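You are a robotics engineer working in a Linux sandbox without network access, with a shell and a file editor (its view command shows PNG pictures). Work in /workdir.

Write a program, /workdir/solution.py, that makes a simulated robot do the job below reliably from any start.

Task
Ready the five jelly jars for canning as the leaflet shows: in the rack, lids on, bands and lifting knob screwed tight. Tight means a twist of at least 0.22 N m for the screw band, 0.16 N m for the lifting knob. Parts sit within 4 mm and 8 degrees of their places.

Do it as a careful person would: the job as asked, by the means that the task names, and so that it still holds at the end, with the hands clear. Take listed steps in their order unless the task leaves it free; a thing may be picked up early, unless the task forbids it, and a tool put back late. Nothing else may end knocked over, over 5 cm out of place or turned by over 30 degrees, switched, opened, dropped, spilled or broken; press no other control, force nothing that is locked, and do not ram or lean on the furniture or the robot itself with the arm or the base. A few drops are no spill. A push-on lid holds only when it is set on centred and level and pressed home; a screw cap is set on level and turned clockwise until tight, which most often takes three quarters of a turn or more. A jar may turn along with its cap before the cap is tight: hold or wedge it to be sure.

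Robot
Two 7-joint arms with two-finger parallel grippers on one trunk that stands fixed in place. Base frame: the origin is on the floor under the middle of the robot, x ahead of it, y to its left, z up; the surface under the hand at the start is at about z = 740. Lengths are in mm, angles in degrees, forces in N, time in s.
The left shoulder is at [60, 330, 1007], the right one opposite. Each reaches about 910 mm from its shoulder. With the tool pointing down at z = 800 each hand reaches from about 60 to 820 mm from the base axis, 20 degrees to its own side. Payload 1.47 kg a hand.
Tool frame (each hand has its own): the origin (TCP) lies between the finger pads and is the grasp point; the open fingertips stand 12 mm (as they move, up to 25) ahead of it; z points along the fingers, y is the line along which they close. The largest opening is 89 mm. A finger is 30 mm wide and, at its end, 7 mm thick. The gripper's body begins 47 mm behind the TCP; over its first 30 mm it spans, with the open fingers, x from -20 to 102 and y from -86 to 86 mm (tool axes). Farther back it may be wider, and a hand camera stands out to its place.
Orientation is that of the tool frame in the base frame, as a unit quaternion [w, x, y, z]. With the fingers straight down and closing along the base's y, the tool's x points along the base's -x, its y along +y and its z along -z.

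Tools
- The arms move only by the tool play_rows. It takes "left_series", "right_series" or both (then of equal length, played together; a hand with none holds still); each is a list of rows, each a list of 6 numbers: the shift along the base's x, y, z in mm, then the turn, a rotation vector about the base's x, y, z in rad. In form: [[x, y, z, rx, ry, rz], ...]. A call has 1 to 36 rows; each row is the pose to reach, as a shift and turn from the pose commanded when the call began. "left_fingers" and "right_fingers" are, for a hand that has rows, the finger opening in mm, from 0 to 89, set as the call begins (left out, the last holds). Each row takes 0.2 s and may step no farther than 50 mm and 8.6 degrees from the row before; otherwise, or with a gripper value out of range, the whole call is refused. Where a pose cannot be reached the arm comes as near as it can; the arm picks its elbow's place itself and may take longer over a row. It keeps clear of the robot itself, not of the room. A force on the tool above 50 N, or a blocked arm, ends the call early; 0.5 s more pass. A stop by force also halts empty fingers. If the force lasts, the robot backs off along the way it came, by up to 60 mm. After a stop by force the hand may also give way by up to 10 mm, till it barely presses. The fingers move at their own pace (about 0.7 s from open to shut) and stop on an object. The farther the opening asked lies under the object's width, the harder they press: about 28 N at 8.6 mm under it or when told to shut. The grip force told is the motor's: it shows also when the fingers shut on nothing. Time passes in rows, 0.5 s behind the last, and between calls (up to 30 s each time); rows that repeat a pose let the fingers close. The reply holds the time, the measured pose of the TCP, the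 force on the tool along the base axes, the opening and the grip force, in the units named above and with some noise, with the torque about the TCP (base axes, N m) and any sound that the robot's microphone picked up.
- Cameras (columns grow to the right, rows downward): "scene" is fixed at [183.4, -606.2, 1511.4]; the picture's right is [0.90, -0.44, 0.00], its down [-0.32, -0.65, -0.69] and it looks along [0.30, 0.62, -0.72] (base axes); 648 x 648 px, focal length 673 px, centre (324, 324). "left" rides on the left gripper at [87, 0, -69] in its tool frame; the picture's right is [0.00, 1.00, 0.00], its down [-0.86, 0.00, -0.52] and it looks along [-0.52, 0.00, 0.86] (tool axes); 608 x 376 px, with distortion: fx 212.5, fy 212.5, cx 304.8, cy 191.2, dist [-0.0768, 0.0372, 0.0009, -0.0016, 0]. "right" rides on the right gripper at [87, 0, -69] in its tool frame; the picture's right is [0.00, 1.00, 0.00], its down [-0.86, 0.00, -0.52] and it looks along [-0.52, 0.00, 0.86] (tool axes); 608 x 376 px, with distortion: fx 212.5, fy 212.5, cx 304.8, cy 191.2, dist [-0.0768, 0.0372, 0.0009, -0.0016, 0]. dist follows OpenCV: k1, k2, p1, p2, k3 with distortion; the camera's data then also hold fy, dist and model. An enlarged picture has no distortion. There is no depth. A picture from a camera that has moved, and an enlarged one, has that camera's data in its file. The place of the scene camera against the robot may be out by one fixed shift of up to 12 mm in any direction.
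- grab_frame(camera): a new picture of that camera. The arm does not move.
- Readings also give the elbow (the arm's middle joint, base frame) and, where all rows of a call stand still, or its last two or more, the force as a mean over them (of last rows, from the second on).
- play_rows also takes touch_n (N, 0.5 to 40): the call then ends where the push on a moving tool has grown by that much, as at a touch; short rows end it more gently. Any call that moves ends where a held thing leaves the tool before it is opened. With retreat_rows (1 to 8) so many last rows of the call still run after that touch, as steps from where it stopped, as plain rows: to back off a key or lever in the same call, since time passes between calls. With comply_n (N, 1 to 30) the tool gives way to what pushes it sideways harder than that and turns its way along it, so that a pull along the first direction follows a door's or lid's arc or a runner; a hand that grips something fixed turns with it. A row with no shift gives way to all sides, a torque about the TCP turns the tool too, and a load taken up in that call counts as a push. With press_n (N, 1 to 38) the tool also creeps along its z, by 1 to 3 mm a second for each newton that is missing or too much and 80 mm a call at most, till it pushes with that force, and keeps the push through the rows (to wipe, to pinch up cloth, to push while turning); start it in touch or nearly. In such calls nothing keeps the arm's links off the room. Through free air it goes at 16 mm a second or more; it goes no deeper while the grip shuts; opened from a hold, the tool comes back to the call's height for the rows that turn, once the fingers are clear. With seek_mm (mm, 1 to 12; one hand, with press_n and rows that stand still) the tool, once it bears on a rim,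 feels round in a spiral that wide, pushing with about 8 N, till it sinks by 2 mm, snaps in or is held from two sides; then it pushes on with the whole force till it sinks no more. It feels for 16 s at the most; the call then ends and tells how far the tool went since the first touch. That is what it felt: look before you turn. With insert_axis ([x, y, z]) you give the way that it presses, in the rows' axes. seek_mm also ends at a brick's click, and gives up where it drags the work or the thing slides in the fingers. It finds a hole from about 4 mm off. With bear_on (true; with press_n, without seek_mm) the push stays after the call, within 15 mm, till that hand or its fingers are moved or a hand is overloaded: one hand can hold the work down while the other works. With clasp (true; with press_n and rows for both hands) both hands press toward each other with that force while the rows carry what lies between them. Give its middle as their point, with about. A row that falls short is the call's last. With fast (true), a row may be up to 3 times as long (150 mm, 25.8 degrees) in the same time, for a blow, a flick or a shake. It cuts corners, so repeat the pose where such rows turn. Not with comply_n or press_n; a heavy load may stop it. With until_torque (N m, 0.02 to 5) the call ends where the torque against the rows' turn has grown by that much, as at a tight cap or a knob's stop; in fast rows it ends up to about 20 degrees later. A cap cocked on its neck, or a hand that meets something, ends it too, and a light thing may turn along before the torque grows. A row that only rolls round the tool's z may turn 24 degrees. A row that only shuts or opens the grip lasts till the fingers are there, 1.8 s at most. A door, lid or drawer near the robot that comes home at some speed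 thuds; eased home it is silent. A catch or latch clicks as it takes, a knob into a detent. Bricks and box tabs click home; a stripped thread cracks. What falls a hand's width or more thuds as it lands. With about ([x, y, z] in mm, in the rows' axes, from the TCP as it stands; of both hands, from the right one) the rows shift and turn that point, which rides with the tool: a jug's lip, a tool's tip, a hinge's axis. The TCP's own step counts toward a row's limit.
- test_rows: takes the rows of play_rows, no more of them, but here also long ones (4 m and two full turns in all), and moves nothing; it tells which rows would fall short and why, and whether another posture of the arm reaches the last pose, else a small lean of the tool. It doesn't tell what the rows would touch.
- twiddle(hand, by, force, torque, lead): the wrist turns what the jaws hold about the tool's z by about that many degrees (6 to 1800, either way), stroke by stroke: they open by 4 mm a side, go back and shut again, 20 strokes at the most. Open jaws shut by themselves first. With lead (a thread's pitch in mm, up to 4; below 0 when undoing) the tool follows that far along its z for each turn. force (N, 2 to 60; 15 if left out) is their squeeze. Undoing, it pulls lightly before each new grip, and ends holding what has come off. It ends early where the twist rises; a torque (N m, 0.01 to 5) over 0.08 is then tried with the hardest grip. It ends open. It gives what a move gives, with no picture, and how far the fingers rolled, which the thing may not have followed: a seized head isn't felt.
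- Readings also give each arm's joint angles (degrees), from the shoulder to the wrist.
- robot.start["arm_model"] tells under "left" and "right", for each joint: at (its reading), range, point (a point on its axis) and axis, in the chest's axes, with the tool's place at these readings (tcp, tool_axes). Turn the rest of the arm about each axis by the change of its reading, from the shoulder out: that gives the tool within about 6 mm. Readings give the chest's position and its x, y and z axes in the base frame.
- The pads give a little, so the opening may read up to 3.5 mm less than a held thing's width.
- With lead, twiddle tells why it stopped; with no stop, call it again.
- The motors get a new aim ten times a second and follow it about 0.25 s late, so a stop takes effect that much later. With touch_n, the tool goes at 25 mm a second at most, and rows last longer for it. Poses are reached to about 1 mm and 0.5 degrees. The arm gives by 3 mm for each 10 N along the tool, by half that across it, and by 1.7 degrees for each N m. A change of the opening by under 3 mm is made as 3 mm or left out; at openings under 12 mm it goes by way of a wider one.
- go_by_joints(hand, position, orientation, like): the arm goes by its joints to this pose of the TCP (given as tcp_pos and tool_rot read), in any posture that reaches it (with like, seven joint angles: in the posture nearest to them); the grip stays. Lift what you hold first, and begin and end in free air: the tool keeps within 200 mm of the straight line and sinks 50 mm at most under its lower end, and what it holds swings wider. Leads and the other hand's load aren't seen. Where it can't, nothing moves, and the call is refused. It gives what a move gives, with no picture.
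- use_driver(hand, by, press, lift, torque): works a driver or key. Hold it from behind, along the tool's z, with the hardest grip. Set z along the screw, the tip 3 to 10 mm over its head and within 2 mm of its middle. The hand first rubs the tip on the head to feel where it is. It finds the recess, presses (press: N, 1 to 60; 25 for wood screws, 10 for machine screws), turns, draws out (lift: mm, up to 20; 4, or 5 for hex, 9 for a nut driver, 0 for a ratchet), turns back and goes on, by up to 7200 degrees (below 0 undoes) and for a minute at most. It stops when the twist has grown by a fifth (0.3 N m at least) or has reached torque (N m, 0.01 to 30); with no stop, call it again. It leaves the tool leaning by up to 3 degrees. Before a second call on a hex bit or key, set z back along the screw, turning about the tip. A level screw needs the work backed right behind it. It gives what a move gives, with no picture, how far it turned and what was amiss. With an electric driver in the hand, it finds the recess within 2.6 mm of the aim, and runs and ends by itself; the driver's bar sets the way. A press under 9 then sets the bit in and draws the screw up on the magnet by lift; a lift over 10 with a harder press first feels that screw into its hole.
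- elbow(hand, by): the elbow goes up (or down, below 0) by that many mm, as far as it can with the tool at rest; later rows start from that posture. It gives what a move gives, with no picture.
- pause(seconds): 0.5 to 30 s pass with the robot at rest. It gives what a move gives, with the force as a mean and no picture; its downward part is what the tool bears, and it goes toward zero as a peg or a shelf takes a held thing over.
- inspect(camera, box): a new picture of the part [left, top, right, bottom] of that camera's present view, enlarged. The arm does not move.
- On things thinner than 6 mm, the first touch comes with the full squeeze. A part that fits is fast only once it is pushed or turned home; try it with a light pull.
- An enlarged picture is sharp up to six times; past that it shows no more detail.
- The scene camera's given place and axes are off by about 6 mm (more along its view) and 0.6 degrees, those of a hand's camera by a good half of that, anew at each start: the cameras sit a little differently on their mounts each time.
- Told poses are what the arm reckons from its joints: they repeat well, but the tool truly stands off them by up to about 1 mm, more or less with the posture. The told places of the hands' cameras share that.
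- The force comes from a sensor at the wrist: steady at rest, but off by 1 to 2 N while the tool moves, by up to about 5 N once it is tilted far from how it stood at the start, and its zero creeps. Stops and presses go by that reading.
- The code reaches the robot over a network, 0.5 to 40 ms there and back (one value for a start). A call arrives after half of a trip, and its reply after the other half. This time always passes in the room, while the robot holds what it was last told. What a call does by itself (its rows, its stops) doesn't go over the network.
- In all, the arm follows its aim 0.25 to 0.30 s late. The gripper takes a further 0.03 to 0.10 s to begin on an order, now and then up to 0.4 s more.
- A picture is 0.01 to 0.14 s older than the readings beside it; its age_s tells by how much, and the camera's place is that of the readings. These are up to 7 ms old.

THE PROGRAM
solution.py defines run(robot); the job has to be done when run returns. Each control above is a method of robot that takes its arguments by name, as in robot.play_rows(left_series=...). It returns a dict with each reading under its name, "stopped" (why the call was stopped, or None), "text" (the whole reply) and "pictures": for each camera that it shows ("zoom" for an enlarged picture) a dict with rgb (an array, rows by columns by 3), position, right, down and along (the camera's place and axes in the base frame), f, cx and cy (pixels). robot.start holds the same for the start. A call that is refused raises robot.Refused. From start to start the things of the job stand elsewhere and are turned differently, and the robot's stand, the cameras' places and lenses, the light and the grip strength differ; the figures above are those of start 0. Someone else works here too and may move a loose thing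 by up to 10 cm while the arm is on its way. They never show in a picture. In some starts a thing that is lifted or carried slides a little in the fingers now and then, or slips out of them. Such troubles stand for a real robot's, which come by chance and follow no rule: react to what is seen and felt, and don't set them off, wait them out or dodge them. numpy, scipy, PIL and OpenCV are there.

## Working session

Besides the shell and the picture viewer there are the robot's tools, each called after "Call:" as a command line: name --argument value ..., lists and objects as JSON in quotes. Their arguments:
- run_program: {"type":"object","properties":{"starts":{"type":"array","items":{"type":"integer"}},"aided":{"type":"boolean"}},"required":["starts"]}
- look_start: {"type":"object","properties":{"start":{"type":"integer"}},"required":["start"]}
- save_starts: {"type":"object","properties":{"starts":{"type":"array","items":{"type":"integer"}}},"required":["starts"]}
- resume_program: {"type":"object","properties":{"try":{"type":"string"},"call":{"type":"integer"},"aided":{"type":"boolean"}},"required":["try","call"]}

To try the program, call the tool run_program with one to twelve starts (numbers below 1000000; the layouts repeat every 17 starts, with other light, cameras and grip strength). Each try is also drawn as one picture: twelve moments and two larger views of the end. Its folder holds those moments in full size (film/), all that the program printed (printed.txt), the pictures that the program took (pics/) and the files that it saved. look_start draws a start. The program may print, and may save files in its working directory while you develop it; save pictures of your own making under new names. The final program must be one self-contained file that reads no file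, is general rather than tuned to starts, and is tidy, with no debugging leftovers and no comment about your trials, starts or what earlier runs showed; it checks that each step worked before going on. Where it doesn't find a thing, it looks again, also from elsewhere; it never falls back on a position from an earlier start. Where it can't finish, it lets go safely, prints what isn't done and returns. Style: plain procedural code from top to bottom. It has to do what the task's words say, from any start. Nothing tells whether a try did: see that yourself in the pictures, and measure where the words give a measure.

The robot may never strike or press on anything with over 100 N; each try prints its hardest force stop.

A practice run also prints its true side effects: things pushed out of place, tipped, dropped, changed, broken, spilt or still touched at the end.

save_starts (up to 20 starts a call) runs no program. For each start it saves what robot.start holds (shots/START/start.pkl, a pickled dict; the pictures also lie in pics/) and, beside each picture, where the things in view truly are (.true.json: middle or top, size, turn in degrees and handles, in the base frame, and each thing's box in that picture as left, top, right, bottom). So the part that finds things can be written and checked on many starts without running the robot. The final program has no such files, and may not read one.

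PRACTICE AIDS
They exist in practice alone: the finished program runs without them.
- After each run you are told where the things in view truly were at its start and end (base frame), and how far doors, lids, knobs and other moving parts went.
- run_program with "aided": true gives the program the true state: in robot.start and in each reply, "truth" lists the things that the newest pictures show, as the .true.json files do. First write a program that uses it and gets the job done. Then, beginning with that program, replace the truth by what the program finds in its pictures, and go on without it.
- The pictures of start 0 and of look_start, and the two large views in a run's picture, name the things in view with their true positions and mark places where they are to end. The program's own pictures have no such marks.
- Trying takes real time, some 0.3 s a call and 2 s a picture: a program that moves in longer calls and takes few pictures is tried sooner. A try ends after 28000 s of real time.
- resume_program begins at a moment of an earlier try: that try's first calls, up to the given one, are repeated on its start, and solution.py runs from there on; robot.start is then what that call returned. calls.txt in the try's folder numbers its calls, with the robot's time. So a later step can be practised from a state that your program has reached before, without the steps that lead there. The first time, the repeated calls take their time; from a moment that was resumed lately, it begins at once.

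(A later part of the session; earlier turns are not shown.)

Call:
run_program --starts '[1,35,37,40,47,36,41,42,43,44,51,55]' --aided true

```text
start 1: the program ran to its end; ended at 1334 s after 747 calls; force stops 0; side effects: none; picture: runs/034_start1/film.png
truly, at the start (base frame, mm): canner rack middle [697.0, 36.0, 799.0], turned -89.0 degrees; plum jelly jar middle [680.0, 398.0, 783.0], turned -90.0 degrees; flat jar lid middle [695.0, -129.0, 763.0], turned -90.0 degrees; plum jelly jar middle [680.0, 310.0, 783.0], turned -90.0 degrees; flat jar lid middle [696.0, -217.0, 763.0], turned -90.0 degrees; plum jelly jar middle [744.0, 207.0, 783.0], turned 92.0 degrees; flat jar lid middle [696.0, -305.0, 763.0], turned -90.0 degrees; plum jelly jar middle [858.0, 196.0, 776.0], turned 23.0 degrees; flat jar lid middle [783.0, -129.0, 763.0], turned -90.0 degrees; plum jelly jar middle [537.0, 391.0, 780.0], turned -127.0 degrees; flat jar lid middle [784.0, -217.0, 763.0], turned -90.0 degrees; screw band middle [606.0, -155.0, 755.0], turned -89.0 degrees; screw band middle [549.0, -237.0, 752.0], turned -154.0 degrees; screw band middle [592.0, -401.0, 748.0], turned 10.0 degrees; screw band middle [661.0, 523.0, 748.0], turned -32.0 degrees; screw band middle [528.0, 204.0, 752.0], turned 163.0 degrees
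truly, at the end (base frame, mm): canner rack middle [650.0, 42.0, 799.0], turned -19.0 degrees; plum jelly jar middle [592.0, 0.0, 782.0], turned 6.0 degrees; flat jar lid middle [671.0, -28.0, 818.0], turned 38.0 degrees; plum jelly jar middle [592.0, 85.0, 782.0], turned 65.0 degrees; flat jar lid middle [724.0, 39.0, 818.0], turned 98.0 degrees; plum jelly jar middle [724.0, 40.0, 782.0], turned -150.0 degrees; flat jar lid middle [591.0, 0.0, 818.0], turned -59.0 degrees; plum jelly jar middle [671.0, -29.0, 782.0], turned -172.0 degrees; flat jar lid middle [674.0, 111.0, 818.0], turned 84.0 degrees; plum jelly jar middle [675.0, 111.0, 782.0], turned -151.0 degrees; flat jar lid middle [592.0, 85.0, 818.0], turned 79.0 degrees; screw band middle [671.0, -29.0, 815.0], turned -26.0 degrees; screw band middle [724.0, 40.0, 815.0], turned -120.0 degrees; screw band middle [592.0, 0.0, 815.0], turned 31.0 degrees; screw band middle [592.0, 85.0, 815.0], turned -36.0 degrees; screw band middle [675.0, 111.0, 815.0], turned -123.0 degrees
[1334|747] Done.

start 35: the program ran to its end; ended at 1346 s after 775 calls; force stops 0; side effects: none; picture: runs/034_start35/film.png
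truly, at the start (base frame, mm): canner rack middle [697.0, 36.0, 799.0], turned -89.0 degrees; plum jelly jar middle [680.0, 398.0, 783.0], turned -90.0 degrees; flat jar lid middle [695.0, -130.0, 763.0], turned -90.0 degrees; plum jelly jar middle [680.0, 310.0, 783.0], turned -90.0 degrees; flat jar lid middle [695.0, -217.0, 763.0], turned -90.0 degrees; plum jelly jar middle [744.0, 207.0, 783.0], turned 91.0 degrees; flat jar lid middle [696.0, -305.0, 763.0], turned -90.0 degrees; plum jelly jar middle [858.0, 196.0, 776.0], turned 23.0 degrees; flat jar lid middle [783.0, -129.0, 763.0], turned -90.0 degrees; plum jelly jar middle [537.0, 391.0, 780.0], turned -127.0 degrees; flat jar lid middle [783.0, -217.0, 763.0], turned -90.0 degrees; screw band middle [606.0, -155.0, 755.0], turned -89.0 degrees; screw band middle [549.0, -237.0, 752.0], turned -154.0 degrees; screw band middle [591.0, -401.0, 748.0], turned 10.0 degrees; screw band middle [661.0, 523.0, 748.0], turned -32.0 degrees; screw band middle [528.0, 204.0, 752.0], turned 163.0 degrees
truly, at the end (base frame, mm): canner rack middle [680.0, 46.0, 799.0], turned -19.0 degrees; plum jelly jar middle [701.0, -25.0, 782.0], turned -1.0 degrees; flat jar lid middle [701.0, -25.0, 818.0], turned 92.0 degrees; plum jelly jar middle [620.0, 5.0, 782.0], turned -71.0 degrees; flat jar lid middle [754.0, 43.0, 818.0], turned 80.0 degrees; plum jelly jar middle [623.0, 90.0, 782.0], turned -151.0 degrees; flat jar lid middle [620.0, 5.0, 818.0], turned 14.0 degrees; plum jelly jar middle [753.0, 43.0, 782.0], turned -168.0 degrees; flat jar lid middle [623.0, 90.0, 818.0], turned 98.0 degrees; plum jelly jar middle [705.0, 114.0, 782.0], turned -132.0 degrees; flat jar lid middle [705.0, 114.0,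 818.0], turned 69.0 degrees; screw band middle [753.0, 43.0, 815.0], turned -77.0 degrees; screw band middle [705.0, 114.0, 815.0], turned -49.0 degrees; screw band middle [701.0, -25.0, 815.0], turned 34.0 degrees; screw band middle [623.0, 90.0, 815.0], turned -34.0 degrees; screw band middle [620.0, 5.0, 815.0], turned 115.0 degrees
[1346|775] Done.

start 37: the program ran to its end; ended at 1284 s after 704 calls; force stops 0; side effects: none; picture: runs/034_start37/film.png
truly, at the start (base frame, mm): canner rack middle [613.0, 81.0, 799.0], turned -93.0 degrees; plum jelly jar middle [580.0, 448.0, 783.0], turned -90.0 degrees; flat jar lid middle [586.0, -122.0, 763.0], turned -87.0 degrees; plum jelly jar middle [580.0, 360.0, 783.0], turned -90.0 degrees; flat jar lid middle [591.0, -210.0, 763.0], turned -87.0 degrees; plum jelly jar middle [758.0, 317.0, 776.0], turned 41.0 degrees; flat jar lid middle [596.0, -298.0, 763.0], turned -87.0 degrees; plum jelly jar middle [701.0, 419.0, 783.0], turned -180.0 degrees; flat jar lid middle [674.0, -118.0, 763.0], turned -87.0 degrees; plum jelly jar middle [590.0, 273.0, 783.0], turned -61.0 degrees; flat jar lid middle [679.0, -205.0, 763.0], turned -87.0 degrees; screw band middle [499.0, -127.0, 755.0], turned 93.0 degrees; screw band middle [481.0, -265.0, 755.0], turned -158.0 degrees; screw band middle [456.0, -365.0, 751.0], turned -149.0 degrees; screw band middle [602.0, 593.0, 748.0], turned 18.0 degrees; screw band middle [471.0, 361.0, 755.0], turned 86.0 degrees
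truly, at the end (base frame, mm): canner rack middle [609.0, 83.0, 799.0], turned -20.0 degrees; plum jelly jar middle [682.0, 80.0, 782.0], turned -78.0 degrees; flat jar lid middle [551.0, 128.0, 818.0], turned -8.0 degrees; plum jelly jar middle [548.0, 42.0, 782.0], turned -30.0 degrees; flat jar lid middle [628.0, 12.0, 818.0], turned 79.0 degrees; plum jelly jar middle [628.0, 12.0, 782.0], turned -147.0 degrees; flat jar lid middle [635.0, 151.0, 818.0], turned 89.0 degrees; plum jelly jar middle [551.0, 128.0, 782.0], turned -30.0 degrees; flat jar lid middle [681.0, 79.0, 818.0], turned 158.0 degrees; plum jelly jar middle [634.0, 151.0, 782.0], turned 99.0 degrees; flat jar lid middle [548.0, 42.0, 818.0], turned -2.0 degrees; screw band middle [682.0, 80.0, 815.0], turned 116.0 degrees; screw band middle [551.0, 128.0, 815.0], turned -82.0 degrees; screw band middle [628.0, 12.0, 815.0], turned -86.0 degrees; screw band middle [634.0, 151.0, 815.0], turned 38.0 degrees; screw band middle [548.0, 42.0, 815.0], turned 21.0 degrees
[1284|704] Done.

start 40: the program ran to its end; ended at 1349 s after 782 calls; force stops 0; side effects: none; picture: runs/034_start40/film.png
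truly, at the start (base frame, mm): canner rack middle [710.0, 148.0, 799.0], turned -92.0 degrees; plum jelly jar middle [680.0, 498.0, 783.0], turned -90.0 degrees; flat jar lid middle [655.0, -25.0, 763.0], turned -88.0 degrees; plum jelly jar middle [680.0, 410.0, 783.0], turned -90.0 degrees; flat jar lid middle [658.0, -112.0, 763.0], turned -88.0 degrees; plum jelly jar middle [590.0, 383.0, 783.0], turned -180.0 degrees; flat jar lid middle [662.0, -200.0, 763.0], turned -88.0 degrees; plum jelly jar middle [683.0, 631.0, 776.0], turned -95.0 degrees; flat jar lid middle [742.0, -21.0, 763.0], turned -88.0 degrees; plum jelly jar middle [697.0, 314.0, 783.0], turned 120.0 degrees; flat jar lid middle [746.0, -109.0, 763.0], turned -88.0 degrees; screw band middle [616.0, -321.0, 748.0], turned 72.0 degrees; screw band middle [529.0, 104.0, 748.0], turned 159.0 degrees; screw band middle [576.0, -32.0, 755.0], turned 22.0 degrees; screw band middle [585.0, 478.0, 755.0], turned -34.0 degrees; screw band middle [539.0, 296.0, 752.0], turned 6.0 degrees
truly, at the end (base frame, mm): canner rack middle [709.0, 153.0, 799.0], turned -20.0 degrees; plum jelly jar middle [730.0, 83.0, 782.0], turned 64.0 degrees; flat jar lid middle [651.0, 199.0, 818.0], turned 51.0 degrees; plum jelly jar middle [734.0, 222.0, 782.0], turned 20.0 degrees; flat jar lid middle [648.0, 111.0, 818.0], turned -22.0 degrees; plum jelly jar middle [782.0, 150.0, 782.0], turned -79.0 degrees; flat jar lid middle [730.0, 82.0, 818.0], turned 81.0 degrees; plum jelly jar middle [651.0, 198.0, 782.0], turned 46.0 degrees; flat jar lid middle [735.0, 222.0, 818.0], turned 70.0 degrees; plum jelly jar middle [648.0, 111.0, 782.0], turned -163.0 degrees; flat jar lid middle [782.0, 150.0, 818.0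], turned 73.0 degrees; screw band middle [730.0, 83.0, 815.0], turned 161.0 degrees; screw band middle [734.0, 222.0, 815.0], turned -123.0 degrees; screw band middle [648.0, 111.0, 815.0], turned -4.0 degrees; screw band middle [651.0, 198.0, 815.0], turned -35.0 degrees; screw band middle [782.0, 150.0, 815.0], turned 148.0 degrees
[1147|678] Mishap: the left hand was stopped on its way.
[1349|782] Done.

start 47: the program ran to its end; ended at 1295 s after 757 calls; force stops 0; side effects: none; picture: runs/034_start47/film.png
truly, at the start (base frame, mm): canner rack middle [575.0, -57.0, 799.0], turned -94.0 degrees; plum jelly jar middle [556.0, 301.0, 783.0], turned -95.0 degrees; flat jar lid middle [530.0, -242.0, 763.0], turned -90.0 degrees; plum jelly jar middle [548.0, 213.0, 783.0], turned -95.0 degrees; flat jar lid middle [530.0, -330.0, 763.0], turned -90.0 degrees; plum jelly jar middle [397.0, 199.0, 780.0], turned -1.0 degrees; flat jar lid middle [530.0, -418.0, 763.0], turned -90.0 degrees; plum jelly jar middle [405.0, -112.0, 776.0], turned -68.0 degrees; flat jar lid middle [618.0, -242.0, 763.0], turned -90.0 degrees; plum jelly jar middle [636.0, 180.0, 783.0], turned -55.0 degrees; flat jar lid middle [618.0, -330.0, 763.0], turned -90.0 degrees; screw band middle [444.0, -278.0, 755.0], turned 32.0 degrees; screw band middle [532.0, -540.0, 748.0], turned 75.0 degrees; screw band middle [642.0, -433.0, 755.0], turned -143.0 degrees; screw band middle [639.0, 294.0, 755.0], turned -11.0 degrees; screw band middle [461.0, 328.0, 755.0], turned 42.0 degrees
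truly, at the end (base frame, mm): canner rack middle [578.0, -58.0, 799.0], turned -162.0 degrees; plum jelly jar middle [652.0, -57.0, 782.0], turned 73.0 degrees; flat jar lid middle [518.0, -17.0, 818.0], turned -145.0 degrees; plum jelly jar middle [599.0, 11.0, 782.0], turned 99.0 degrees; flat jar lid middle [600.0, -128.0, 818.0], turned 134.0 degrees; plum jelly jar middle [520.0, -103.0, 782.0], turned -147.0 degrees; flat jar lid middle [599.0, 11.0, 818.0], turned 98.0 degrees; plum jelly jar middle [600.0, -128.0, 782.0], turned 141.0 degrees; flat jar lid middle [520.0, -103.0, 818.0], turned 142.0 degrees; plum jelly jar middle [518.0, -16.0, 782.0], turned -123.0 degrees; flat jar lid middle [653.0, -58.0, 818.0], turned 162.0 degrees; screw band middle [600.0, -128.0, 815.0], turned 143.0 degrees; screw band middle [520.0, -103.0, 815.0], turned -97.0 degrees; screw band middle [599.0, 11.0, 815.0], turned -48.0 degrees; screw band middle [652.0, -57.0, 815.0], turned 116.0 degrees; screw band middle [518.0, -16.0, 815.0], turned -88.0 degrees
[1295|757] Done.

start 36: the program ran to its end; ended at 1241 s after 704 calls; force stops 0; side effects: none; picture: runs/034_start36/film.png
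truly, at the start (base frame, mm): canner rack middle [610.0, -10.0, 799.0], turned -90.0 degrees; plum jelly jar middle [580.0, 348.0, 783.0], turned -90.0 degrees; flat jar lid middle [589.0, -191.0, 763.0], turned -88.0 degrees; plum jelly jar middle [580.0, 260.0, 783.0], turned -90.0 degrees; flat jar lid middle [592.0, -279.0, 763.0], turned -88.0 degrees; plum jelly jar middle [458.0, -67.0, 776.0], turned -179.0 degrees; flat jar lid middle [594.0, -367.0, 763.0], turned -88.0 degrees; plum jelly jar middle [473.0, 469.0, 776.0], turned -59.0 degrees; flat jar lid middle [677.0, -188.0, 763.0], turned -88.0 degrees; plum jelly jar middle [656.0, 478.0, 776.0], turned -101.0 degrees; flat jar lid middle [680.0, -276.0, 763.0], turned -88.0 degrees; screw band middle [436.0, -152.0, 751.0], turned 138.0 degrees; screw band middle [504.0, -282.0, 755.0], turned 92.0 degrees; screw band middle [536.0, -493.0, 748.0], turned 15.0 degrees; screw band middle [675.0, 180.0, 755.0], turned 155.0 degrees; screw band middle [437.0, 183.0, 752.0], turned -53.0 degrees
truly, at the end (base frame, mm): canner rack middle [614.0, -23.0, 799.0], turned -160.0 degrees; plum jelly jar middle [634.0, 48.0, 782.0], turned 97.0 degrees; flat jar lid middle [633.0, 48.0, 818.0], turned 93.0 degrees; plum jelly jar middle [688.0, -20.0, 782.0], turned 106.0 degrees; flat jar lid middle [640.0, -93.0, 818.0], turned 120.0 degrees; plum jelly jar middle [557.0, -69.0, 782.0], turned 55.0 degrees; flat jar lid middle [553.0, 16.0, 818.0], turned -156.0 degrees; plum jelly jar middle [640.0, -93.0, 782.0], turned 109.0 degrees; flat jar lid middle [557.0, -69.0, 818.0], turned 123.0 degrees; plum jelly jar middle [553.0, 17.0, 782.0], turned 165.0 degrees; flat jar lid middle [689.0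, -20.0, 818.0], turned 154.0 degrees; screw band middle [640.0, -93.0, 815.0], turned 31.0 degrees; screw band middle [557.0, -69.0, 815.0], turned -115.0 degrees; screw band middle [634.0, 48.0, 815.0], turned -162.0 degrees; screw band middle [553.0, 16.0, 815.0], turned -34.0 degrees; screw band middle [688.0, -20.0, 815.0], turned 94.0 degrees
[1241|704] Done.

start 41: the program ran to its end; ended at 377 s after 300 calls; force stops 0; side effects: none; picture: runs/034_start41/film.png
truly, at the start (base frame, mm): canner rack middle [696.0, 47.0, 799.0], turned -93.0 degrees; plum jelly jar middle [701.0, 406.0, 783.0], turned -95.0 degrees; flat jar lid middle [704.0, -145.0, 763.0], turned -92.0 degrees; plum jelly jar middle [693.0, 318.0, 783.0], turned -95.0 degrees; flat jar lid middle [701.0, -233.0, 763.0], turned -92.0 degrees; plum jelly jar middle [678.0, 244.0, 783.0], turned 162.0 degrees; flat jar lid middle [698.0, -321.0, 763.0], turned -92.0 degrees; plum jelly jar middle [778.0, 260.0, 783.0], turned 160.0 degrees; flat jar lid middle [792.0, -148.0, 763.0], turned -92.0 degrees; plum jelly jar middle [534.0, 130.0, 776.0], turned -168.0 degrees; flat jar lid middle [789.0, -236.0, 763.0], turned -92.0 degrees; screw band middle [628.0, -120.0, 755.0], turned 25.0 degrees; screw band middle [613.0, -231.0, 755.0], turned 88.0 degrees; screw band middle [578.0, -329.0, 755.0], turned -156.0 degrees; screw band middle [801.0, 442.0, 754.0], turned -33.0 degrees; screw band middle [616.0, 337.0, 755.0], turned 17.0 degrees
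truly, at the end (base frame, mm): canner rack middle [793.0, 55.0, 799.0], turned -93.0 degrees; plum jelly jar middle [701.0, 406.0, 783.0], turned -95.0 degrees; flat jar lid middle [704.0, -145.0, 763.0], turned -92.0 degrees; plum jelly jar middle [736.0, 102.0, 782.0], turned -158.0 degrees; flat jar lid middle [701.0, -233.0, 763.0], turned -92.0 degrees; plum jelly jar middle [731.0, 16.0, 782.0], turned 174.0 degrees; flat jar lid middle [698.0, -321.0, 763.0], turned -92.0 degrees; plum jelly jar middle [820.0, 124.0, 782.0], turned 151.0 degrees; flat jar lid middle [792.0, -148.0, 763.0], turned -92.0 degrees; plum jelly jar middle [811.0, -16.0, 782.0], turned 171.0 degrees; flat jar lid middle [789.0, -236.0, 763.0], turned -92.0 degrees; screw band middle [628.0, -120.0, 755.0], turned 25.0 degrees; screw band middle [613.0, -231.0, 755.0], turned 88.0 degrees; screw band middle [578.0, -329.0, 755.0], turned -156.0 degrees; screw band middle [801.0, 442.0, 754.0], turned -33.0 degrees; screw band middle [616.0, 337.0, 755.0], turned 17.0 degrees
[218|152] Mishap: the jar can't be brought to a handy place.
[256|189] Mishap: the jar can't be brought to a handy place.
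[297|225] Mishap: the jar can't be brought to a handy place.
[335|262] Mishap: the jar can't be brought to a handy place.
[371|298] Mishap: the jar can't be brought to a handy place.
[377|300] Not done: 1 jars to put in place, 5 lids to put in place, 5 bands to put in place, 5 bands to tighten, 1 knob to screw tight.

start 42: the program ran to its end; ended at 1320 s after 752 calls; force stops 0; side effects: none; picture: runs/034_start42/film.png
truly, at the start (base frame, mm): canner rack middle [660.0, 40.0, 799.0], turned -90.0 degrees; plum jelly jar middle [630.0, 398.0, 783.0], turned -90.0 degrees; flat jar lid middle [641.0, -172.0, 763.0], turned -90.0 degrees; plum jelly jar middle [630.0, 310.0, 783.0], turned -90.0 degrees; flat jar lid middle [642.0, -260.0, 763.0], turned -90.0 degrees; plum jelly jar middle [770.0, 353.0, 781.0], turned 125.0 degrees; flat jar lid middle [642.0, -348.0, 763.0], turned -90.0 degrees; plum jelly jar middle [652.0, 521.0, 776.0], turned -26.0 degrees; flat jar lid middle [729.0, -172.0, 763.0], turned -90.0 degrees; plum jelly jar middle [674.0, 210.0, 783.0], turned -34.0 degrees; flat jar lid middle [730.0, -260.0, 763.0], turned -90.0 degrees; screw band middle [553.0, -173.0, 755.0], turned 90.0 degrees; screw band middle [534.0, -258.0, 755.0], turned 8.0 degrees; screw band middle [496.0, -63.0, 748.0], turned 10.0 degrees; screw band middle [499.0, 130.0, 748.0], turned -165.0 degrees; screw band middle [491.0, 224.0, 753.0], turned 125.0 degrees
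truly, at the end (base frame, mm): canner rack middle [662.0, 34.0, 799.0], turned -20.0 degrees; plum jelly jar middle [602.0, -6.0, 782.0], turned 8.0 degrees; flat jar lid middle [605.0, 79.0, 818.0], turned 72.0 degrees; plum jelly jar middle [734.0, 30.0, 782.0], turned 21.0 degrees; flat jar lid middle [681.0, -35.0, 818.0], turned 48.0 degrees; plum jelly jar middle [687.0, 102.0, 782.0], turned -130.0 degrees; flat jar lid middle [734.0, 30.0, 818.0], turned 95.0 degrees; plum jelly jar middle [681.0, -35.0, 782.0], turned 8.0 degrees; flat jar lid middle [687.0, 102.0, 818.0], turned 85.0 degrees; plum jelly jar middle [605.0, 79.0, 782.0], turned 128.0 degrees; flat jar lid middle [602.0, -6.0, 818.0], turned -66.0 degrees; screw band middle [605.0, 79.0, 815.0], turned 150.0 degrees; screw band middle [602.0, -6.0, 815.0], turned -18.0 degrees; screw band middle [681.0, -35.0, 815.0], turned 57.0 degrees; screw band middle [687.0, 102.0, 815.0], turned -128.0 degrees; screw band middle [734.0, 30.0, 815.0], turned 71.0 degrees
[1320|752] Done.

start 43: the program ran to its end; ended at 1344 s after 760 calls; force stops 0; side effects: none; picture: runs/034_start43/film.png
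truly, at the start (base frame, mm): canner rack middle [694.0, 87.0, 799.0], turned -97.0 degrees; plum jelly jar middle [680.0, 448.0, 783.0], turned -90.0 degrees; flat jar lid middle [683.0, -118.0, 763.0], turned -90.0 degrees; plum jelly jar middle [680.0, 360.0, 783.0], turned -90.0 degrees; flat jar lid middle [683.0, -205.0, 763.0], turned -90.0 degrees; plum jelly jar middle [697.0, 281.0, 783.0], turned -108.0 degrees; flat jar lid middle [683.0, -293.0, 763.0], turned -90.0 degrees; plum jelly jar middle [874.0, 307.0, 776.0], turned -131.0 degrees; flat jar lid middle [771.0, -117.0, 763.0], turned -90.0 degrees; plum jelly jar middle [615.0, 595.0, 776.0], turned 102.0 degrees; flat jar lid middle [771.0, -205.0, 763.0], turned -90.0 degrees; screw band middle [529.0, -92.0, 751.0], turned -27.0 degrees; screw band middle [595.0, -206.0, 755.0], turned 90.0 degrees; screw band middle [538.0, -309.0, 752.0], turned -152.0 degrees; screw band middle [586.0, 297.0, 755.0], turned -152.0 degrees; screw band middle [786.0, 432.0, 755.0], turned 7.0 degrees
truly, at the end (base frame, mm): canner rack middle [695.0, 88.0, 799.0], turned -18.0 degrees; plum jelly jar middle [636.0, 45.0, 782.0], turned -74.0 degrees; flat jar lid middle [719.0, 157.0, 818.0], turned 48.0 degrees; plum jelly jar middle [719.0, 158.0, 782.0], turned 55.0 degrees; flat jar lid middle [638.0, 131.0, 818.0], turned 71.0 degrees; plum jelly jar middle [716.0, 19.0, 782.0], turned -15.0 degrees; flat jar lid middle [716.0, 19.0, 818.0], turned 86.0 degrees; plum jelly jar middle [638.0, 131.0, 782.0], turned -69.0 degrees; flat jar lid middle [768.0, 87.0, 818.0], turned 76.0 degrees; plum jelly jar middle [768.0, 87.0, 782.0], turned -172.0 degrees; flat jar lid middle [636.0, 45.0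, 818.0], turned -2.0 degrees; screw band middle [636.0, 45.0, 815.0], turned -95.0 degrees; screw band middle [768.0, 87.0, 815.0], turned 151.0 degrees; screw band middle [716.0, 19.0, 815.0], turned -68.0 degrees; screw band middle [638.0, 131.0, 815.0], turned -135.0 degrees; screw band middle [719.0, 158.0, 815.0], turned 52.0 degrees
[1344|760] Done.

start 44: the program ran to its end; ended at 1290 s after 758 calls; force stops 0; side effects: none; picture: runs/034_start44/film.png
truly, at the start (base frame, mm): canner rack middle [665.0, 40.0, 799.0], turned -94.0 degrees; plum jelly jar middle [640.0, 393.0, 783.0], turned -87.0 degrees; flat jar lid middle [630.0, -142.0, 763.0], turned -90.0 degrees; plum jelly jar middle [645.0, 305.0, 783.0], turned -87.0 degrees; flat jar lid middle [630.0, -230.0, 763.0], turned -90.0 degrees; plum jelly jar middle [490.0, 111.0, 776.0], turned 62.0 degrees; flat jar lid middle [630.0, -318.0, 763.0], turned -90.0 degrees; plum jelly jar middle [749.0, 350.0, 783.0], turned -70.0 degrees; flat jar lid middle [718.0, -142.0, 763.0], turned -90.0 degrees; plum jelly jar middle [728.0, 202.0, 783.0], turned -173.0 degrees; flat jar lid middle [718.0, -230.0, 763.0], turned -90.0 degrees; screw band middle [560.0, -454.0, 748.0], turned -171.0 degrees; screw band middle [490.0, -229.0, 753.0], turned -111.0 degrees; screw band middle [542.0, -318.0, 755.0], turned 90.0 degrees; screw band middle [526.0, 301.0, 755.0], turned -18.0 degrees; screw band middle [562.0, 212.0, 755.0], turned 93.0 degrees
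truly, at the end (base frame, mm): canner rack middle [660.0, 33.0, 799.0], turned -21.0 degrees; plum jelly jar middle [605.0, 79.0, 782.0], turned 61.0 degrees; flat jar lid middle [605.0, 80.0, 818.0], turned 43.0 degrees; plum jelly jar middle [598.0, -7.0, 782.0], turned -53.0 degrees; flat jar lid middle [598.0, -7.0, 818.0], turned -21.0 degrees; plum jelly jar middle [679.0, -38.0, 782.0], turned 166.0 degrees; flat jar lid middle [679.0, -38.0, 818.0], turned 82.0 degrees; plum jelly jar middle [686.0, 101.0, 782.0], turned 36.0 degrees; flat jar lid middle [732.0, 29.0, 818.0], turned 93.0 degrees; plum jelly jar middle [733.0, 28.0, 782.0], turned -31.0 degrees; flat jar lid middle [686.0, 100.0, 818.0], turned 89.0 degrees; screw band middle [733.0, 28.0, 815.0], turned -76.0 degrees; screw band middle [686.0, 101.0, 815.0], turned 53.0 degrees; screw band middle [679.0, -38.0, 815.0], turned 171.0 degrees; screw band middle [605.0, 79.0, 815.0], turned -74.0 degrees; screw band middle [598.0, -7.0, 815.0], turned 46.0 degrees
[1290|758] Done.

start 51: the program ran to its end; ended at 1269 s after 712 calls; force stops 0; side effects: none; picture: runs/034_start51/film.png
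truly, at the start (base frame, mm): canner rack middle [522.0, 85.0, 799.0], turned -86.0 degrees; plum jelly jar middle [480.0, 448.0, 783.0], turned -90.0 degrees; flat jar lid middle [458.0, -108.0, 763.0], turned -90.0 degrees; plum jelly jar middle [480.0, 360.0, 783.0], turned -90.0 degrees; flat jar lid middle [458.0, -196.0, 763.0], turned -90.0 degrees; plum jelly jar middle [581.0, 426.0, 783.0], turned 162.0 degrees; flat jar lid middle [457.0, -284.0, 763.0], turned -90.0 degrees; plum jelly jar middle [473.0, 548.0, 776.0], turned -71.0 degrees; flat jar lid middle [546.0, -109.0, 763.0], turned -90.0 degrees; plum jelly jar middle [499.0, 270.0, 783.0], turned 16.0 degrees; flat jar lid middle [546.0, -197.0, 763.0], turned -90.0 degrees; screw band middle [651.0, -93.0, 748.0], turned 67.0 degrees; screw band middle [360.0, -112.0, 755.0], turned 140.0 degrees; screw band middle [355.0, -323.0, 754.0], turned 26.0 degrees; screw band middle [361.0, 393.0, 755.0], turned -92.0 degrees; screw band middle [343.0, 153.0, 748.0], turned -121.0 degrees
truly, at the end (base frame, mm): canner rack middle [526.0, 87.0, 799.0], turned -17.0 degrees; plum jelly jar middle [548.0, 18.0, 782.0], turned -72.0 degrees; flat jar lid middle [468.0, 129.0, 818.0], turned 114.0 degrees; plum jelly jar middle [548.0, 155.0, 782.0], turned 20.0 degrees; flat jar lid middle [465.0, 43.0, 818.0], turned 7.0 degrees; plum jelly jar middle [467.0, 128.0, 782.0], turned -64.0 degrees; flat jar lid middle [598.0, 86.0, 818.0], turned 152.0 degrees; plum jelly jar middle [598.0, 86.0, 782.0], turned -20.0 degrees; flat jar lid middle [548.0, 155.0, 818.0], turned 88.0 degrees; plum jelly jar middle [466.0, 43.0, 782.0], turned 94.0 degrees; flat jar lid middle [548.0, 18.0, 818.0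], turned 81.0 degrees; screw band middle [548.0, 18.0, 815.0], turned 139.0 degrees; screw band middle [467.0, 128.0, 815.0], turned -135.0 degrees; screw band middle [598.0, 86.0, 815.0], turned -174.0 degrees; screw band middle [548.0, 155.0, 815.0], turned -51.0 degrees; screw band middle [466.0, 43.0, 815.0], turned -123.0 degrees
[1269|712] Done.

start 55: the program ran to its end; ended at 1265 s after 730 calls; force stops 0; side effects: none; picture: runs/034_start55/film.png
truly, at the start (base frame, mm): canner rack middle [560.0, 40.0, 799.0], turned -90.0 degrees; plum jelly jar middle [530.0, 398.0, 783.0], turned -90.0 degrees; flat jar lid middle [547.0, -146.0, 763.0], turned -100.0 degrees; plum jelly jar middle [530.0, 310.0, 783.0], turned -90.0 degrees; flat jar lid middle [531.0, -233.0, 763.0], turned -100.0 degrees; plum jelly jar middle [541.0, 491.0, 776.0], turned -43.0 degrees; flat jar lid middle [515.0, -319.0, 763.0], turned -100.0 degrees; plum jelly jar middle [420.0, 337.0, 783.0], turned 50.0 degrees; flat jar lid middle [633.0, -162.0, 763.0], turned -100.0 degrees; plum jelly jar middle [649.0, 200.0, 783.0], turned 153.0 degrees; flat jar lid middle [617.0, -249.0, 763.0], turned -100.0 degrees; screw band middle [406.0, -23.0, 748.0], turned -179.0 degrees; screw band middle [384.0, -206.0, 752.0], turned 46.0 degrees; screw band middle [588.0, -368.0, 755.0], turned 77.0 degrees; screw band middle [554.0, 212.0, 755.0], turned -60.0 degrees; screw band middle [674.0, 350.0, 752.0], turned 51.0 degrees
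truly, at the end (base frame, mm): canner rack middle [563.0, 40.0, 799.0], turned -17.0 degrees; plum jelly jar middle [504.0, -2.0, 782.0], turned 4.0 degrees; flat jar lid middle [505.0, 81.0, 818.0], turned 47.0 degrees; plum jelly jar middle [586.0, 109.0, 782.0], turned -14.0 degrees; flat jar lid middle [585.0, -29.0, 818.0], turned 57.0 degrees; plum jelly jar middle [505.0, 82.0, 782.0], turned 12.0 degrees; flat jar lid middle [505.0, -2.0, 818.0], turned -31.0 degrees; plum jelly jar middle [585.0, -29.0, 782.0], turned -175.0 degrees; flat jar lid middle [587.0, 109.0, 818.0], turned 30.0 degrees; plum jelly jar middle [636.0, 40.0, 782.0], turned -57.0 degrees; flat jar lid middle [637.0, 39.0, 818.0], turned 153.0 degrees; screw band middle [505.0, 82.0, 815.0], turned -99.0 degrees; screw band middle [636.0, 40.0, 815.0], turned -179.0 degrees; screw band middle [585.0, -29.0, 815.0], turned 170.0 degrees; screw band middle [586.0, 109.0, 815.0], turned 21.0 degrees; screw band middle [504.0, -2.0, 815.0], turned 76.0 degrees
[1265|730] Done.
```

```bash
cd /workdir; grep -nE "rack|Mishap|pick|put|stock" runs/034_start41/log.txt | head -60; echo; grep -nE "rack" runs/034_start1/log.txt | awk '{print $1,$5,$6,$7,$8,$9}' | head -50
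```

```text
2:[24|25]    rack l 59 [789.3  59.4 746.   -3.2] (array([-3.7,  4.4]), -93.0)
3:[27|27]    rack l 68 [790.2  54.1 746.   -3.2] (array([-2.8, -0.9]), -93.0)
4:[30|29]    rack l 73 [793.1  52.1 746.   -3.2] (array([ 0.1, -2.9]), -93.0)
5:[34|31]    rack l 62 [797.9  53.7 746.   -3.2] (array([ 4.9, -1.3]), -93.0)
6:[36|33]    rack l 61 [796.9  59.3 746.   -3.2] (array([3.9, 4.3]), -93.0)
8:[45|37]    rack r 50 [787.9  55.  746.   -3.4] (array([-5.1, -0. ]), -93.0)
9:[48|39]    rack r 67 [790.   51.6 746.   -3.4] (array([-3. , -3.4]), -93.0)
10:[51|41]    rack r 80 [793.   51.9 746.   -3.4] (array([-0. , -3.1]), -93.0)
11:[54|43]    rack r 63 [795.2  54.7 746.   -3.3] (array([ 2.2, -0.3]), -93.0)
12:[57|45]    rack r 47 [793.3  58.2 746.   -3.3] (array([0.3, 3.2]), -93.0)
14:[57|45] stock jar [[678, 246], [780, 262], [694, 320], [534, 132], [702, 410]]
15:[57|45] stock lid [[698, -320], [700, -232], [788, -234], [790, -148], [704, -144]]
16:[57|45] stock band [[578, -328], [616, 338], [612, -230], [626, -118], [800, 444]]
17:[57|45] stock knob [[626, 470]]
21:[71|49] pick jar right 30
25:[82|55] put 4
26:[86|57]    rack r 74 [791.4  55.1 746.   -3.2] (array([-1.6,  0.1]), -93.0)
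34:[109|71] pick jar left 8
38:[119|77] put 2
39:[123|79]    rack l 70 [792.8  56.7 746.   -3.3] (array([-0.2,  1.7]), -93.0)
47:[139|91] pick jar left 15
51:[149|97] put 3
52:[152|99]    rack l 59 [792.9  56.9 746.   -3.3] (array([-0.1,  1.9]), -93.0)
60:[170|111] pick jar left 30
64:[180|117] put 1
65:[183|119]    rack l 38 [792.4  56.9 746.   -3.3] (array([-0.6,  1.9]), -93.0)
73:[218|152] Mishap: the jar can't be brought to a handy place.
74:[230|157]    rack l 42 [792.4  56.8 746.   -3.3] (array([-0.6,  1.8]), -93.0)
83:[256|189] Mishap: the jar can't be brought to a handy place.
84:[269|193]    rack l 44 [792.6  56.7 746.   -3.3] (array([-0.4,  1.7]), -93.0)
93:[297|225] Mishap: the jar can't be brought to a handy place.
94:[308|229]    rack l 42 [792.7  56.9 746.   -3.3] (array([-0.3,  1.9]), -93.0)
103:[335|262] Mishap: the jar can't be brought to a handy place.
104:[346|266]    rack l 40 [792.4  56.6 746.   -3.3] (array([-0.6,  1.6]), -93.0)
113:[371|298] Mishap: the jar can't be brought to a handy place.
114:[377|300] Not done: 1 jars to put in place, 5 lids to put in place, 5 bands to put in place, 5 bands to tighten, 1 knob to screw tight.

2:[23|25] [649. 34.1 746. 0.5] (array([
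3:[26|27] [647.8 36.5 746. 0.4] (array([
4:[28|29] [648.5 39.9 746. 0.5] (array([1.5,
5:[32|31] [643.4 41.9 746. 0.5] (array([-3.6,
6:[34|33] [643.2 36.6 746. 0.4] (array([-3.8,
8:[42|37] [649.7 33.6 746. 0.6] (array([
9:[45|39] [649.5 37.1 746. 0.6] (array([2.5,
10:[48|41] [646.4 40.3 746. 0.6] (array([-0.6,
11:[52|43] [641.8 38.8 746. 0.6] (array([-5.2,
12:[54|45] [642.4 34.9 746. 0.7] (array([-4.6,
26:[84|57] [646.4 37.1 746. 0.6] (array([-0.6,
39:[115|77] [646.7 36.8 746. 0.6] (array([-0.3,
52:[147|97] [646.5 36.9 746. 0.6] (array([-0.5,
65:[186|118] [646.6 36.7 746. 0.6] (array([-0.4,
78:[219|139] [647. 36.9 746. 0.6] (array([
237:[620|407] [646.6 37.1 746. 0.6] (array([-0.4,
238:[634|412] [646.6 36.9 746. 0.6] (array([-0.4,
260:[734|465] [648.8 36.8 746. -0.1] (array([-0.2,
280:[840|518] [649.9 36.7 746. -73. ]
299:[945|569] [ 650.8 39.1 746. -142.6]
317:[1051|619] [ 650.1 40.4 746. -215.5]
342:[1181|681] [ 649.9 41.8 746. -288.2]
```

View /workdir/runs/034_start40/film.png

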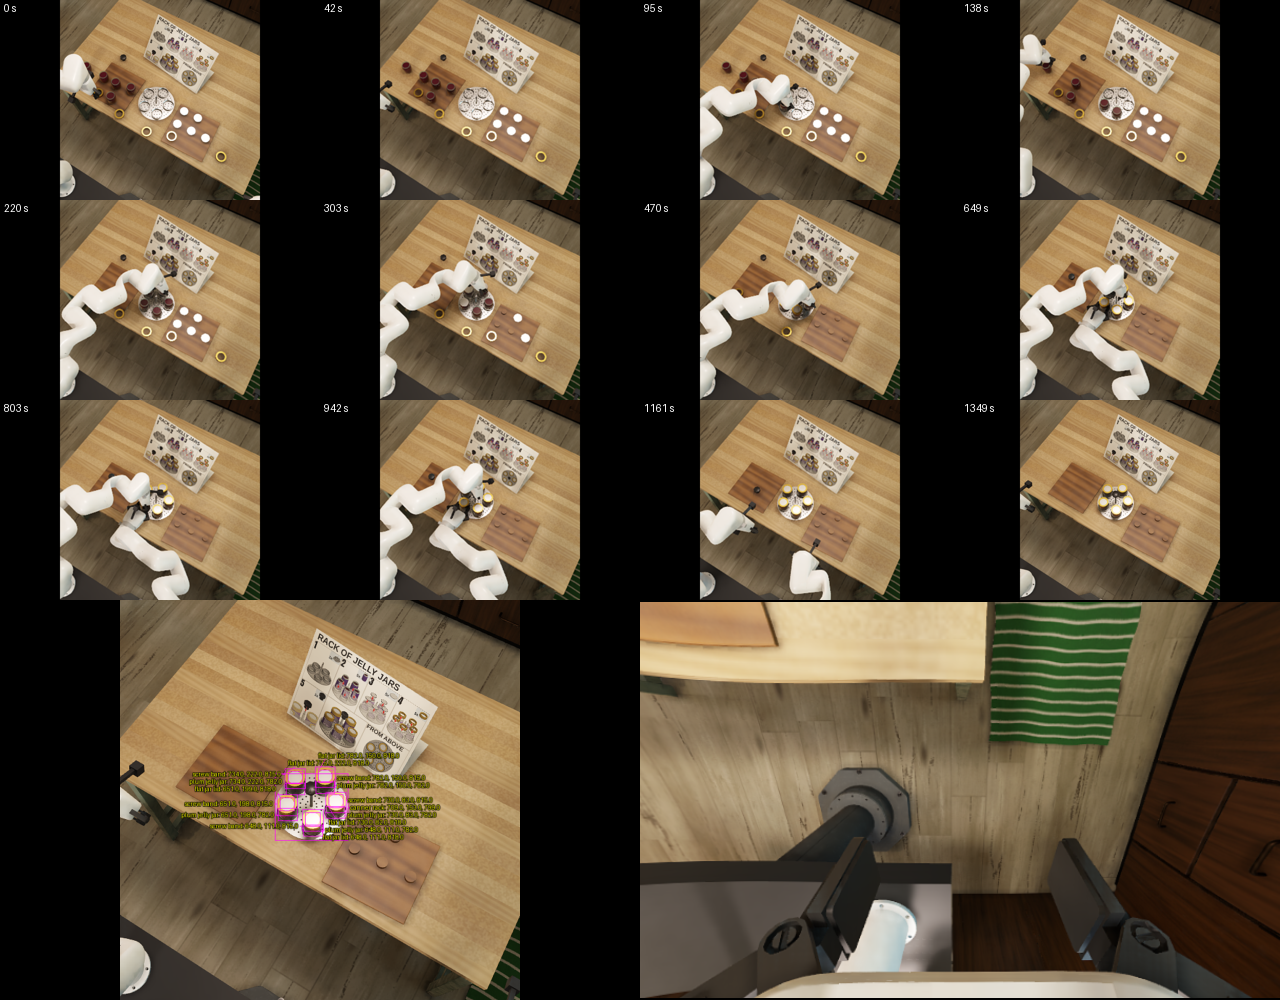

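```bash
cd /workdir; grep -n -B14 -A40 "Mishap" runs/034_start40/log.txt | cut -c1-220
```

```text
321-[1068|639]    twist 96.0 False [650.1 197.8 832.5] -48 [-1.5, 1.7, 4.6] T 0.03 -0.21 56.9 [636.4 196.  789.6] [1.9, -2.2, -3.1]
322-[1080|644]    twist 96.0 False [649.9 198.8 832.1] -48 [-2.5, 2.4, 3.9] T 0.03 -0.22 57.6 [636.5 196.5 789.6] [2.9, -1.5, -3.8]
323-[1091|649]    twist 96.0 False [649.7 199.2 831.8] -48 [-3.9, 2.8, 5.7] T -0.01 -0.15 57.6 [636.1 196.8 789.6] [3.7, -1.4, -4.3]
324-[1103|654]    twist 96.0 False [649.9 198.1 831.6] -48 [-4.7, 4.5, 5.5] T -0.04 -0.19 56.9 [636.7 196.1 789.6] [4.4, -2.5, -4.0]
325-[1113|659]    twist 96.0 True [649.4 199.3 831. ] -22 [-0.6, 1.1, -0.3] T -0.31 0.15 56.3 [635.6 197.6 789.6] [1.9, -1.5, 0.4]
326-[1114|660]    twist 1.5 False [650.1 198.6 830.9] -23 [-2.7, 0.6, 4.2] T 0.31 -0.44 56.3 [636.3 197.1 789.5] [2.3, 1.2, 0.3]
327-[1115|661]    twist 1.5 False [650.3 198.3 830.8] -23 [-2.4, 0.6, 4.3] T 0.4 -0.48 56.3 [636.5 196.7 789.4] [3.5, 0.6, 0.4]
328-[1120|665]    band l free q0.92 [649.6 198.7 822.4] d[ 0.2  1.5 -0.6] tilt 0.5 err [-0.4  0.8 -0.1] t0
329-[1123|667] == state 35
330-[1132|671] pick knob left 0
331-[1136|673]    knob 4 132 (array([710.4, 468.1, 782.1]), array([ -0.8,  -0.8, 100. ]))
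332-[1141|675]    feel False [0.3 0.3 0.2] [-0.6, 0.3, 0.2]
333-[1144|677]    gap 39.2 28.0 [-11  49   0  71   0  60   0]
334-[1147|678]   !! stopped in row 12 (left hand): the held thing left the tool; the commanded pose is now the measured one heard: thud | stopped in row 12 (left hand): the held thing left the tool; the commanded pose is
335:[1147|678] Mishap: the left hand was stopped on its way.
336-[1147|678]    NOT holding 0.0
337-[1147|678]    NOT holding 0.0
338-[1161|699] stock knob [[654, 388]]
339-[1179|707]    knob 3 140 (array([653.6, 389.1, 782. ]), array([ -1.3,  -1. , 100. ]))
340-[1179|707] pick knob left 0
341-[1184|709]    knob 4 141 (array([653.5, 389.2, 782. ]), array([ -1.5,  -0.5, 100. ]))
342-[1190|711]    feel False [ 0.2 -0.1 -0.2] [-0.7, 0.7, -0.3]
343-[1192|713]    gap 39.6 28.3 [ 14  37 -23  95  18  50 -11]
344-[1196|715]    rack l 40 [ 708.   153.8  746.  -289.4] (array([0. , 0.8]), -20.0)
345-[1205|718]    feel True [-0.   0.1  1.1] [-1.1, 0.9, -0.5]
346-[1207|719]    twist 10 False [708.  154.  890.7] 105 [-2.9, 1.6, 5.7] T 0.04 -0.02 39.6 [ 380.5 -480.2  990.1] [0.1, -0.1, 0.0]
347-[1212|720]    twist 250.0 False [708.2 153.8 889.8] -145 [-5.0, 2.1, 9.7] T 0.04 -0.02 39.6 [ 380.4 -480.2  990.1] [-0.1, 0.1, 0.1]
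348-[1226|725]    twist 260.0 False [708.6 153.9 883.7] -145 [-5.5, 1.9, 10.3] T 0.03 -0.01 39.6 [ 380.3 -480.2  990.1] [-0.1, -0.1, -0.1]
349-[1241|730]    twist 260.0 False [708.5 153.8 883.9] -145 [-6.0, 2.8, 11.3] T 0.04 -0.01 39.2 [ 380.3 -480.2  990.1] [0.1, 0.0, 0.0]
350-[1255|735]    twist 260.0 False [708.5 153.7 884.2] -145 [-4.7, 2.4, 10.3] T 0.04 -0.02 39.6 [ 380.3 -480.2  990.1] [0.0, 0.0, -0.1]
351-[1268|740]    twist 260.0 False [708.7 153.6 884.3] -145 [-5.0, 2.3, 10.0] T 0.04 -0.01 39.2 [ 380.3 -480.2  990.1] [0.0, -0.1, -0.1]
352-[1281|745]    twist 260.0 False [708.5 153.2 883.4] -145 [-4.8, 2.8, 10.0] T 0.04 -0.02 39.6 [ 380.3 -480.2  990.1] [0.0, 0.1, -0.2]
353-[1294|750]    twist 260.0 False [708.1 153.1 883.7] -145 [-4.2, 1.6, 9.7] T 0.04 -0.01 39.2 [ 380.4 -480.2  990.1] [0.0, -0.1, -0.2]
354-[1307|755]    twist 260.0 False [708.3 153.6 884. ] -145 [-2.6, 1.3, 9.5] T 0.04 0.01 40.0 [ 380.4 -480.2  990.1] [0.0, -0.5, -0.2]
355-[1316|760]    twist 260.0 True [709.  154.  884.3] 49 [-0.3, 1.6, 0.0] T -0.17 -0.01 39.6 [ 380.7 -480.1  990. ] [0.0, -0.1, -0.1]
356-[1318|761]    twist 1.5 False [709.  154.  884.3] 49 [-5.3, 2.4, 11.0] T 0.16 0.0 39.6 [ 380.3 -480.2  990.1] [-0.1, -0.2, -0.2]
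357-[1319|762]    twist 1.5 False [709.  154.  884.3] 47 [-4.5, 2.4, 9.4] T 0.18 0.0 39.6 [ 380.3 -480.2  990.1] [0.0, -0.4, -0.2]
358-[1320|763]    twist 1.5 False [709.1 154.  884.3] 46 [-4.3, 2.5, 9.7] T 0.19 0.0 39.6 [ 380.3 -480.2  990.1] [-0.1, -0.5, -0.2]
359-[1321|764]    twist 1.5 False [709.1 153.9 884.3] 44 [-5.1, 2.7, 11.0] T 0.18 0.0 39.6 [ 380.3 -480.2  990.1] [-0.1, -0.4, -0.3]
360-[1322|765]    twist 1.5 False [709.2 153.9 884.2] 42 [-4.6, 2.3, 10.0] T 0.22 0.0 39.6 [ 380.3 -480.2  990.1] [0.0, -0.4, -0.2]
361-[1323|766]    twist 1.5 False [709.2 153.9 884.2] 41 [-4.7, 1.9, 9.8] T 0.24 0.0 39.6 [ 380.3 -480.2  990.1] [-0.1, -0.3, -0.2]
362-[1325|767]    twist 1.5 False [709.3 153.9 884.2] 40 [-4.7, 2.2, 9.8] T 0.27 0.0 39.2 [ 380.3 -480.2  990.1] [-0.1, -0.4, -0.3]
363-[1326|768]    twist 1.5 False [709.3 153.9 884.2] 38 [-4.7, 2.0, 9.4] T 0.29 0.0 39.2 [ 380.3 -480.2  990.1] [-0.1, -0.3, -0.2]
364-[1327|769]    twist 1.5 False [709.4 153.8 884.2] 36 [-5.7, 2.6, 10.8] T 0.27 0.0 39.2 [ 380.3 -480.2  990.1] [-0.1, -0.3, -0.2]
365-[1328|770]    twist 1.5 False [709.4 153.8 884.2] 35 [-5.2, 2.7, 9.8] T 0.24 0.0 39.2 [ 380.3 -480.2  990.1] [0.0, -0.3, -0.1]
366-[1329|771]    twist 1.5 False [709.5 153.8 884.2] 34 [-4.9, 2.6, 9.7] T 0.28 0.01 39.2 [ 380.3 -480.2  990.1] [-0.1, -0.5, -0.1]
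367-[1330|772]    twist 1.5 False [709.5 153.8 884.2] 32 [-5.0, 2.5, 9.9] T 0.25 0.0 39.2 [ 380.3 -480.2  990.1] [0.0, -0.3, -0.2]
368-[1332|773]    twist 1.5 False [709.7 153.9 884. ] 31 [-5.5, 2.1, 9.6] T 0.46 0.0 39.2 [ 380.3 -480.2  990.1] [0.0, -0.5, -0.1]
369-[1345|781]    knob 3 122 (array([708.8, 153.1, 880.3]), array([ -0.5,  -2.4, 100. ]))
370-[1345|781] == state 36
371-[1349|782] Done.
372-[1349|782] END [3, 3, 3, 3, 3]
```

```bash
cd /workdir; for s in 1 35 37 40 47 36 42 43 44 51 55; do echo "== $s"; grep -E '!!|NOT|right |held moved' runs/034_start$s/log.txt | awk '/held moved/{ if ($NF+0>5 || $0 ~ /[ \[-][3-9]\.[0-9]* *[^ ]* *[^ ]*\]/) print; next} {print}' | cut -c1-200 | grep -v "upturned" | head -12; done
```

```text
== 1
[242|153] pick lid right 8
[269|173] pick lid right 0
[300|194] pick lid right 0
[328|214] pick lid right 15
[356|234] pick lid right 15
[384|254] pick band right 8
[416|275] pick band right 0
[445|295] pick band right 0
[566|383] right knob [747.9 386.  783. ] [  0.   0. 100.] 73 ('left', 15) [687.  356.9 782.5] [0. 0. 1.] tool [ 25.9   1.1 -96.6]
== 35
[244|152] pick lid right 8
[272|172] pick lid right 0
[299|192] pick lid right 8
[311|201]    held moved [ 3.5 -1.2  0.5] 0.1
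[334|220] pick lid right 22
[361|240] pick lid right 30
[374|248]    jar r level q0.44 NOT FOUND near [770.3  36.3 818. ]
[394|264] pick band right 0
[428|286] pick band right 15
[581|395] right knob [748.2 385.9 782. ] [  0.   0. 100.] 71 ('left', 15) [676.9 395.8 782.5] [0. 0. 1.] tool [ 25.7   2.7 -96.6]
== 37
[274|171] pick lid right 0
[304|191] pick lid right 0
[333|211] pick lid right 0
[360|231] pick lid right 15
[390|251] pick band right 0
== 40
[319|211] pick lid right 15
[346|231] pick lid right 22
[375|252] pick band right 15
[566|384] right knob [865.4 486.5 775.1] [  0.   0. 100.] 64 ('left', 33) [709.8 468.6 782.5] [0. 0. 1.] tool [ 53.3  11.4 -83.9]
[1147|678]   !! stopped in row 12 (left hand): the held thing left the tool; the commanded pose is now the measured one heard: thud | stopped in row 12 (left hand): the held thing left the tool; the c
[1147|678]    NOT holding 0.0
[1147|678]    NOT holding 0.0
== 47
[68|48] pick jar right 0
[99|68] pick jar right 0
[231|152] pick lid right 0
[258|172] pick lid right 0
[284|192] pick lid right 0
[311|212] pick lid right 0
[338|233] pick lid right 0
[367|254] pick band right 0
[398|274] pick band right 0
[413|284]    held moved [ 0.1  0.3 -5.9] 0.6
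[428|295] pick band right 0
[552|385] right knob [407.5  16.4 775.9] [  0.   0. 100.] 60 ('left', 0) [474.7 142.9 782.5] [0. 0. 1.] tool [   0.    0. -100.]
== 36
[68|48] pick jar right 0
[242|155] pick lid right 0
[270|175] pick lid right 8
[299|195] pick lid right 0
[325|215] pick lid right 0
[352|235] pick lid right 8
[381|255] pick band right 8
[411|275] pick band right 8
== 42
[242|152] pick lid right 0
[270|172] pick lid right 8
[301|193] pick lid right 8
[328|213] pick lid right 22
[355|233] pick lid right 15
[383|253] pick band right 15
[416|273] pick band right 8
[567|381] right knob [468.2 409.1 763.9] [-88.6 -23.   40.2] 71 ('left', -33) [559.9 360.3 782.5] [0. 0. 1.] tool [-54.4  -3.3 -83.9]
== 43
[302|195] pick lid right 8
[331|215] pick lid right 15
[359|235] pick lid right 15
[388|255] pick band right 0
[420|276] pick band right 15
[575|385] right knob [735.9 574.8 773.8] [  0.   0. 100.] 66 ('left', 15) [672.8 546.7 782.5] [0. 0. 1.] tool [ 24.4   8.6 -96.6]
== 44
[127|83] pick jar right 0
[130|85]    jar r free q0.19 NOT FOUND near [490.6 110.4 812.8]
[138|91] pick jar right 0
[329|215] pick lid right 8
[356|235] pick lid right 0
[384|255] pick lid right 8
[409|275] pick lid right 22
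[437|295] pick band right 15
[469|316] pick band right 0
== 51
[324|213] pick lid right 0
[352|233] pick lid right 0
[383|254] pick band right 15
[416|275] pick band right 0
[446|295] pick band right 0
== 55
[263|172] pick lid right 0
[290|192] pick lid right 0
[319|212] pick lid right 0
[348|233] pick lid right 8
[376|253] pick band right 0
[405|273] pick band right 8
[435|293] pick band right 0
```

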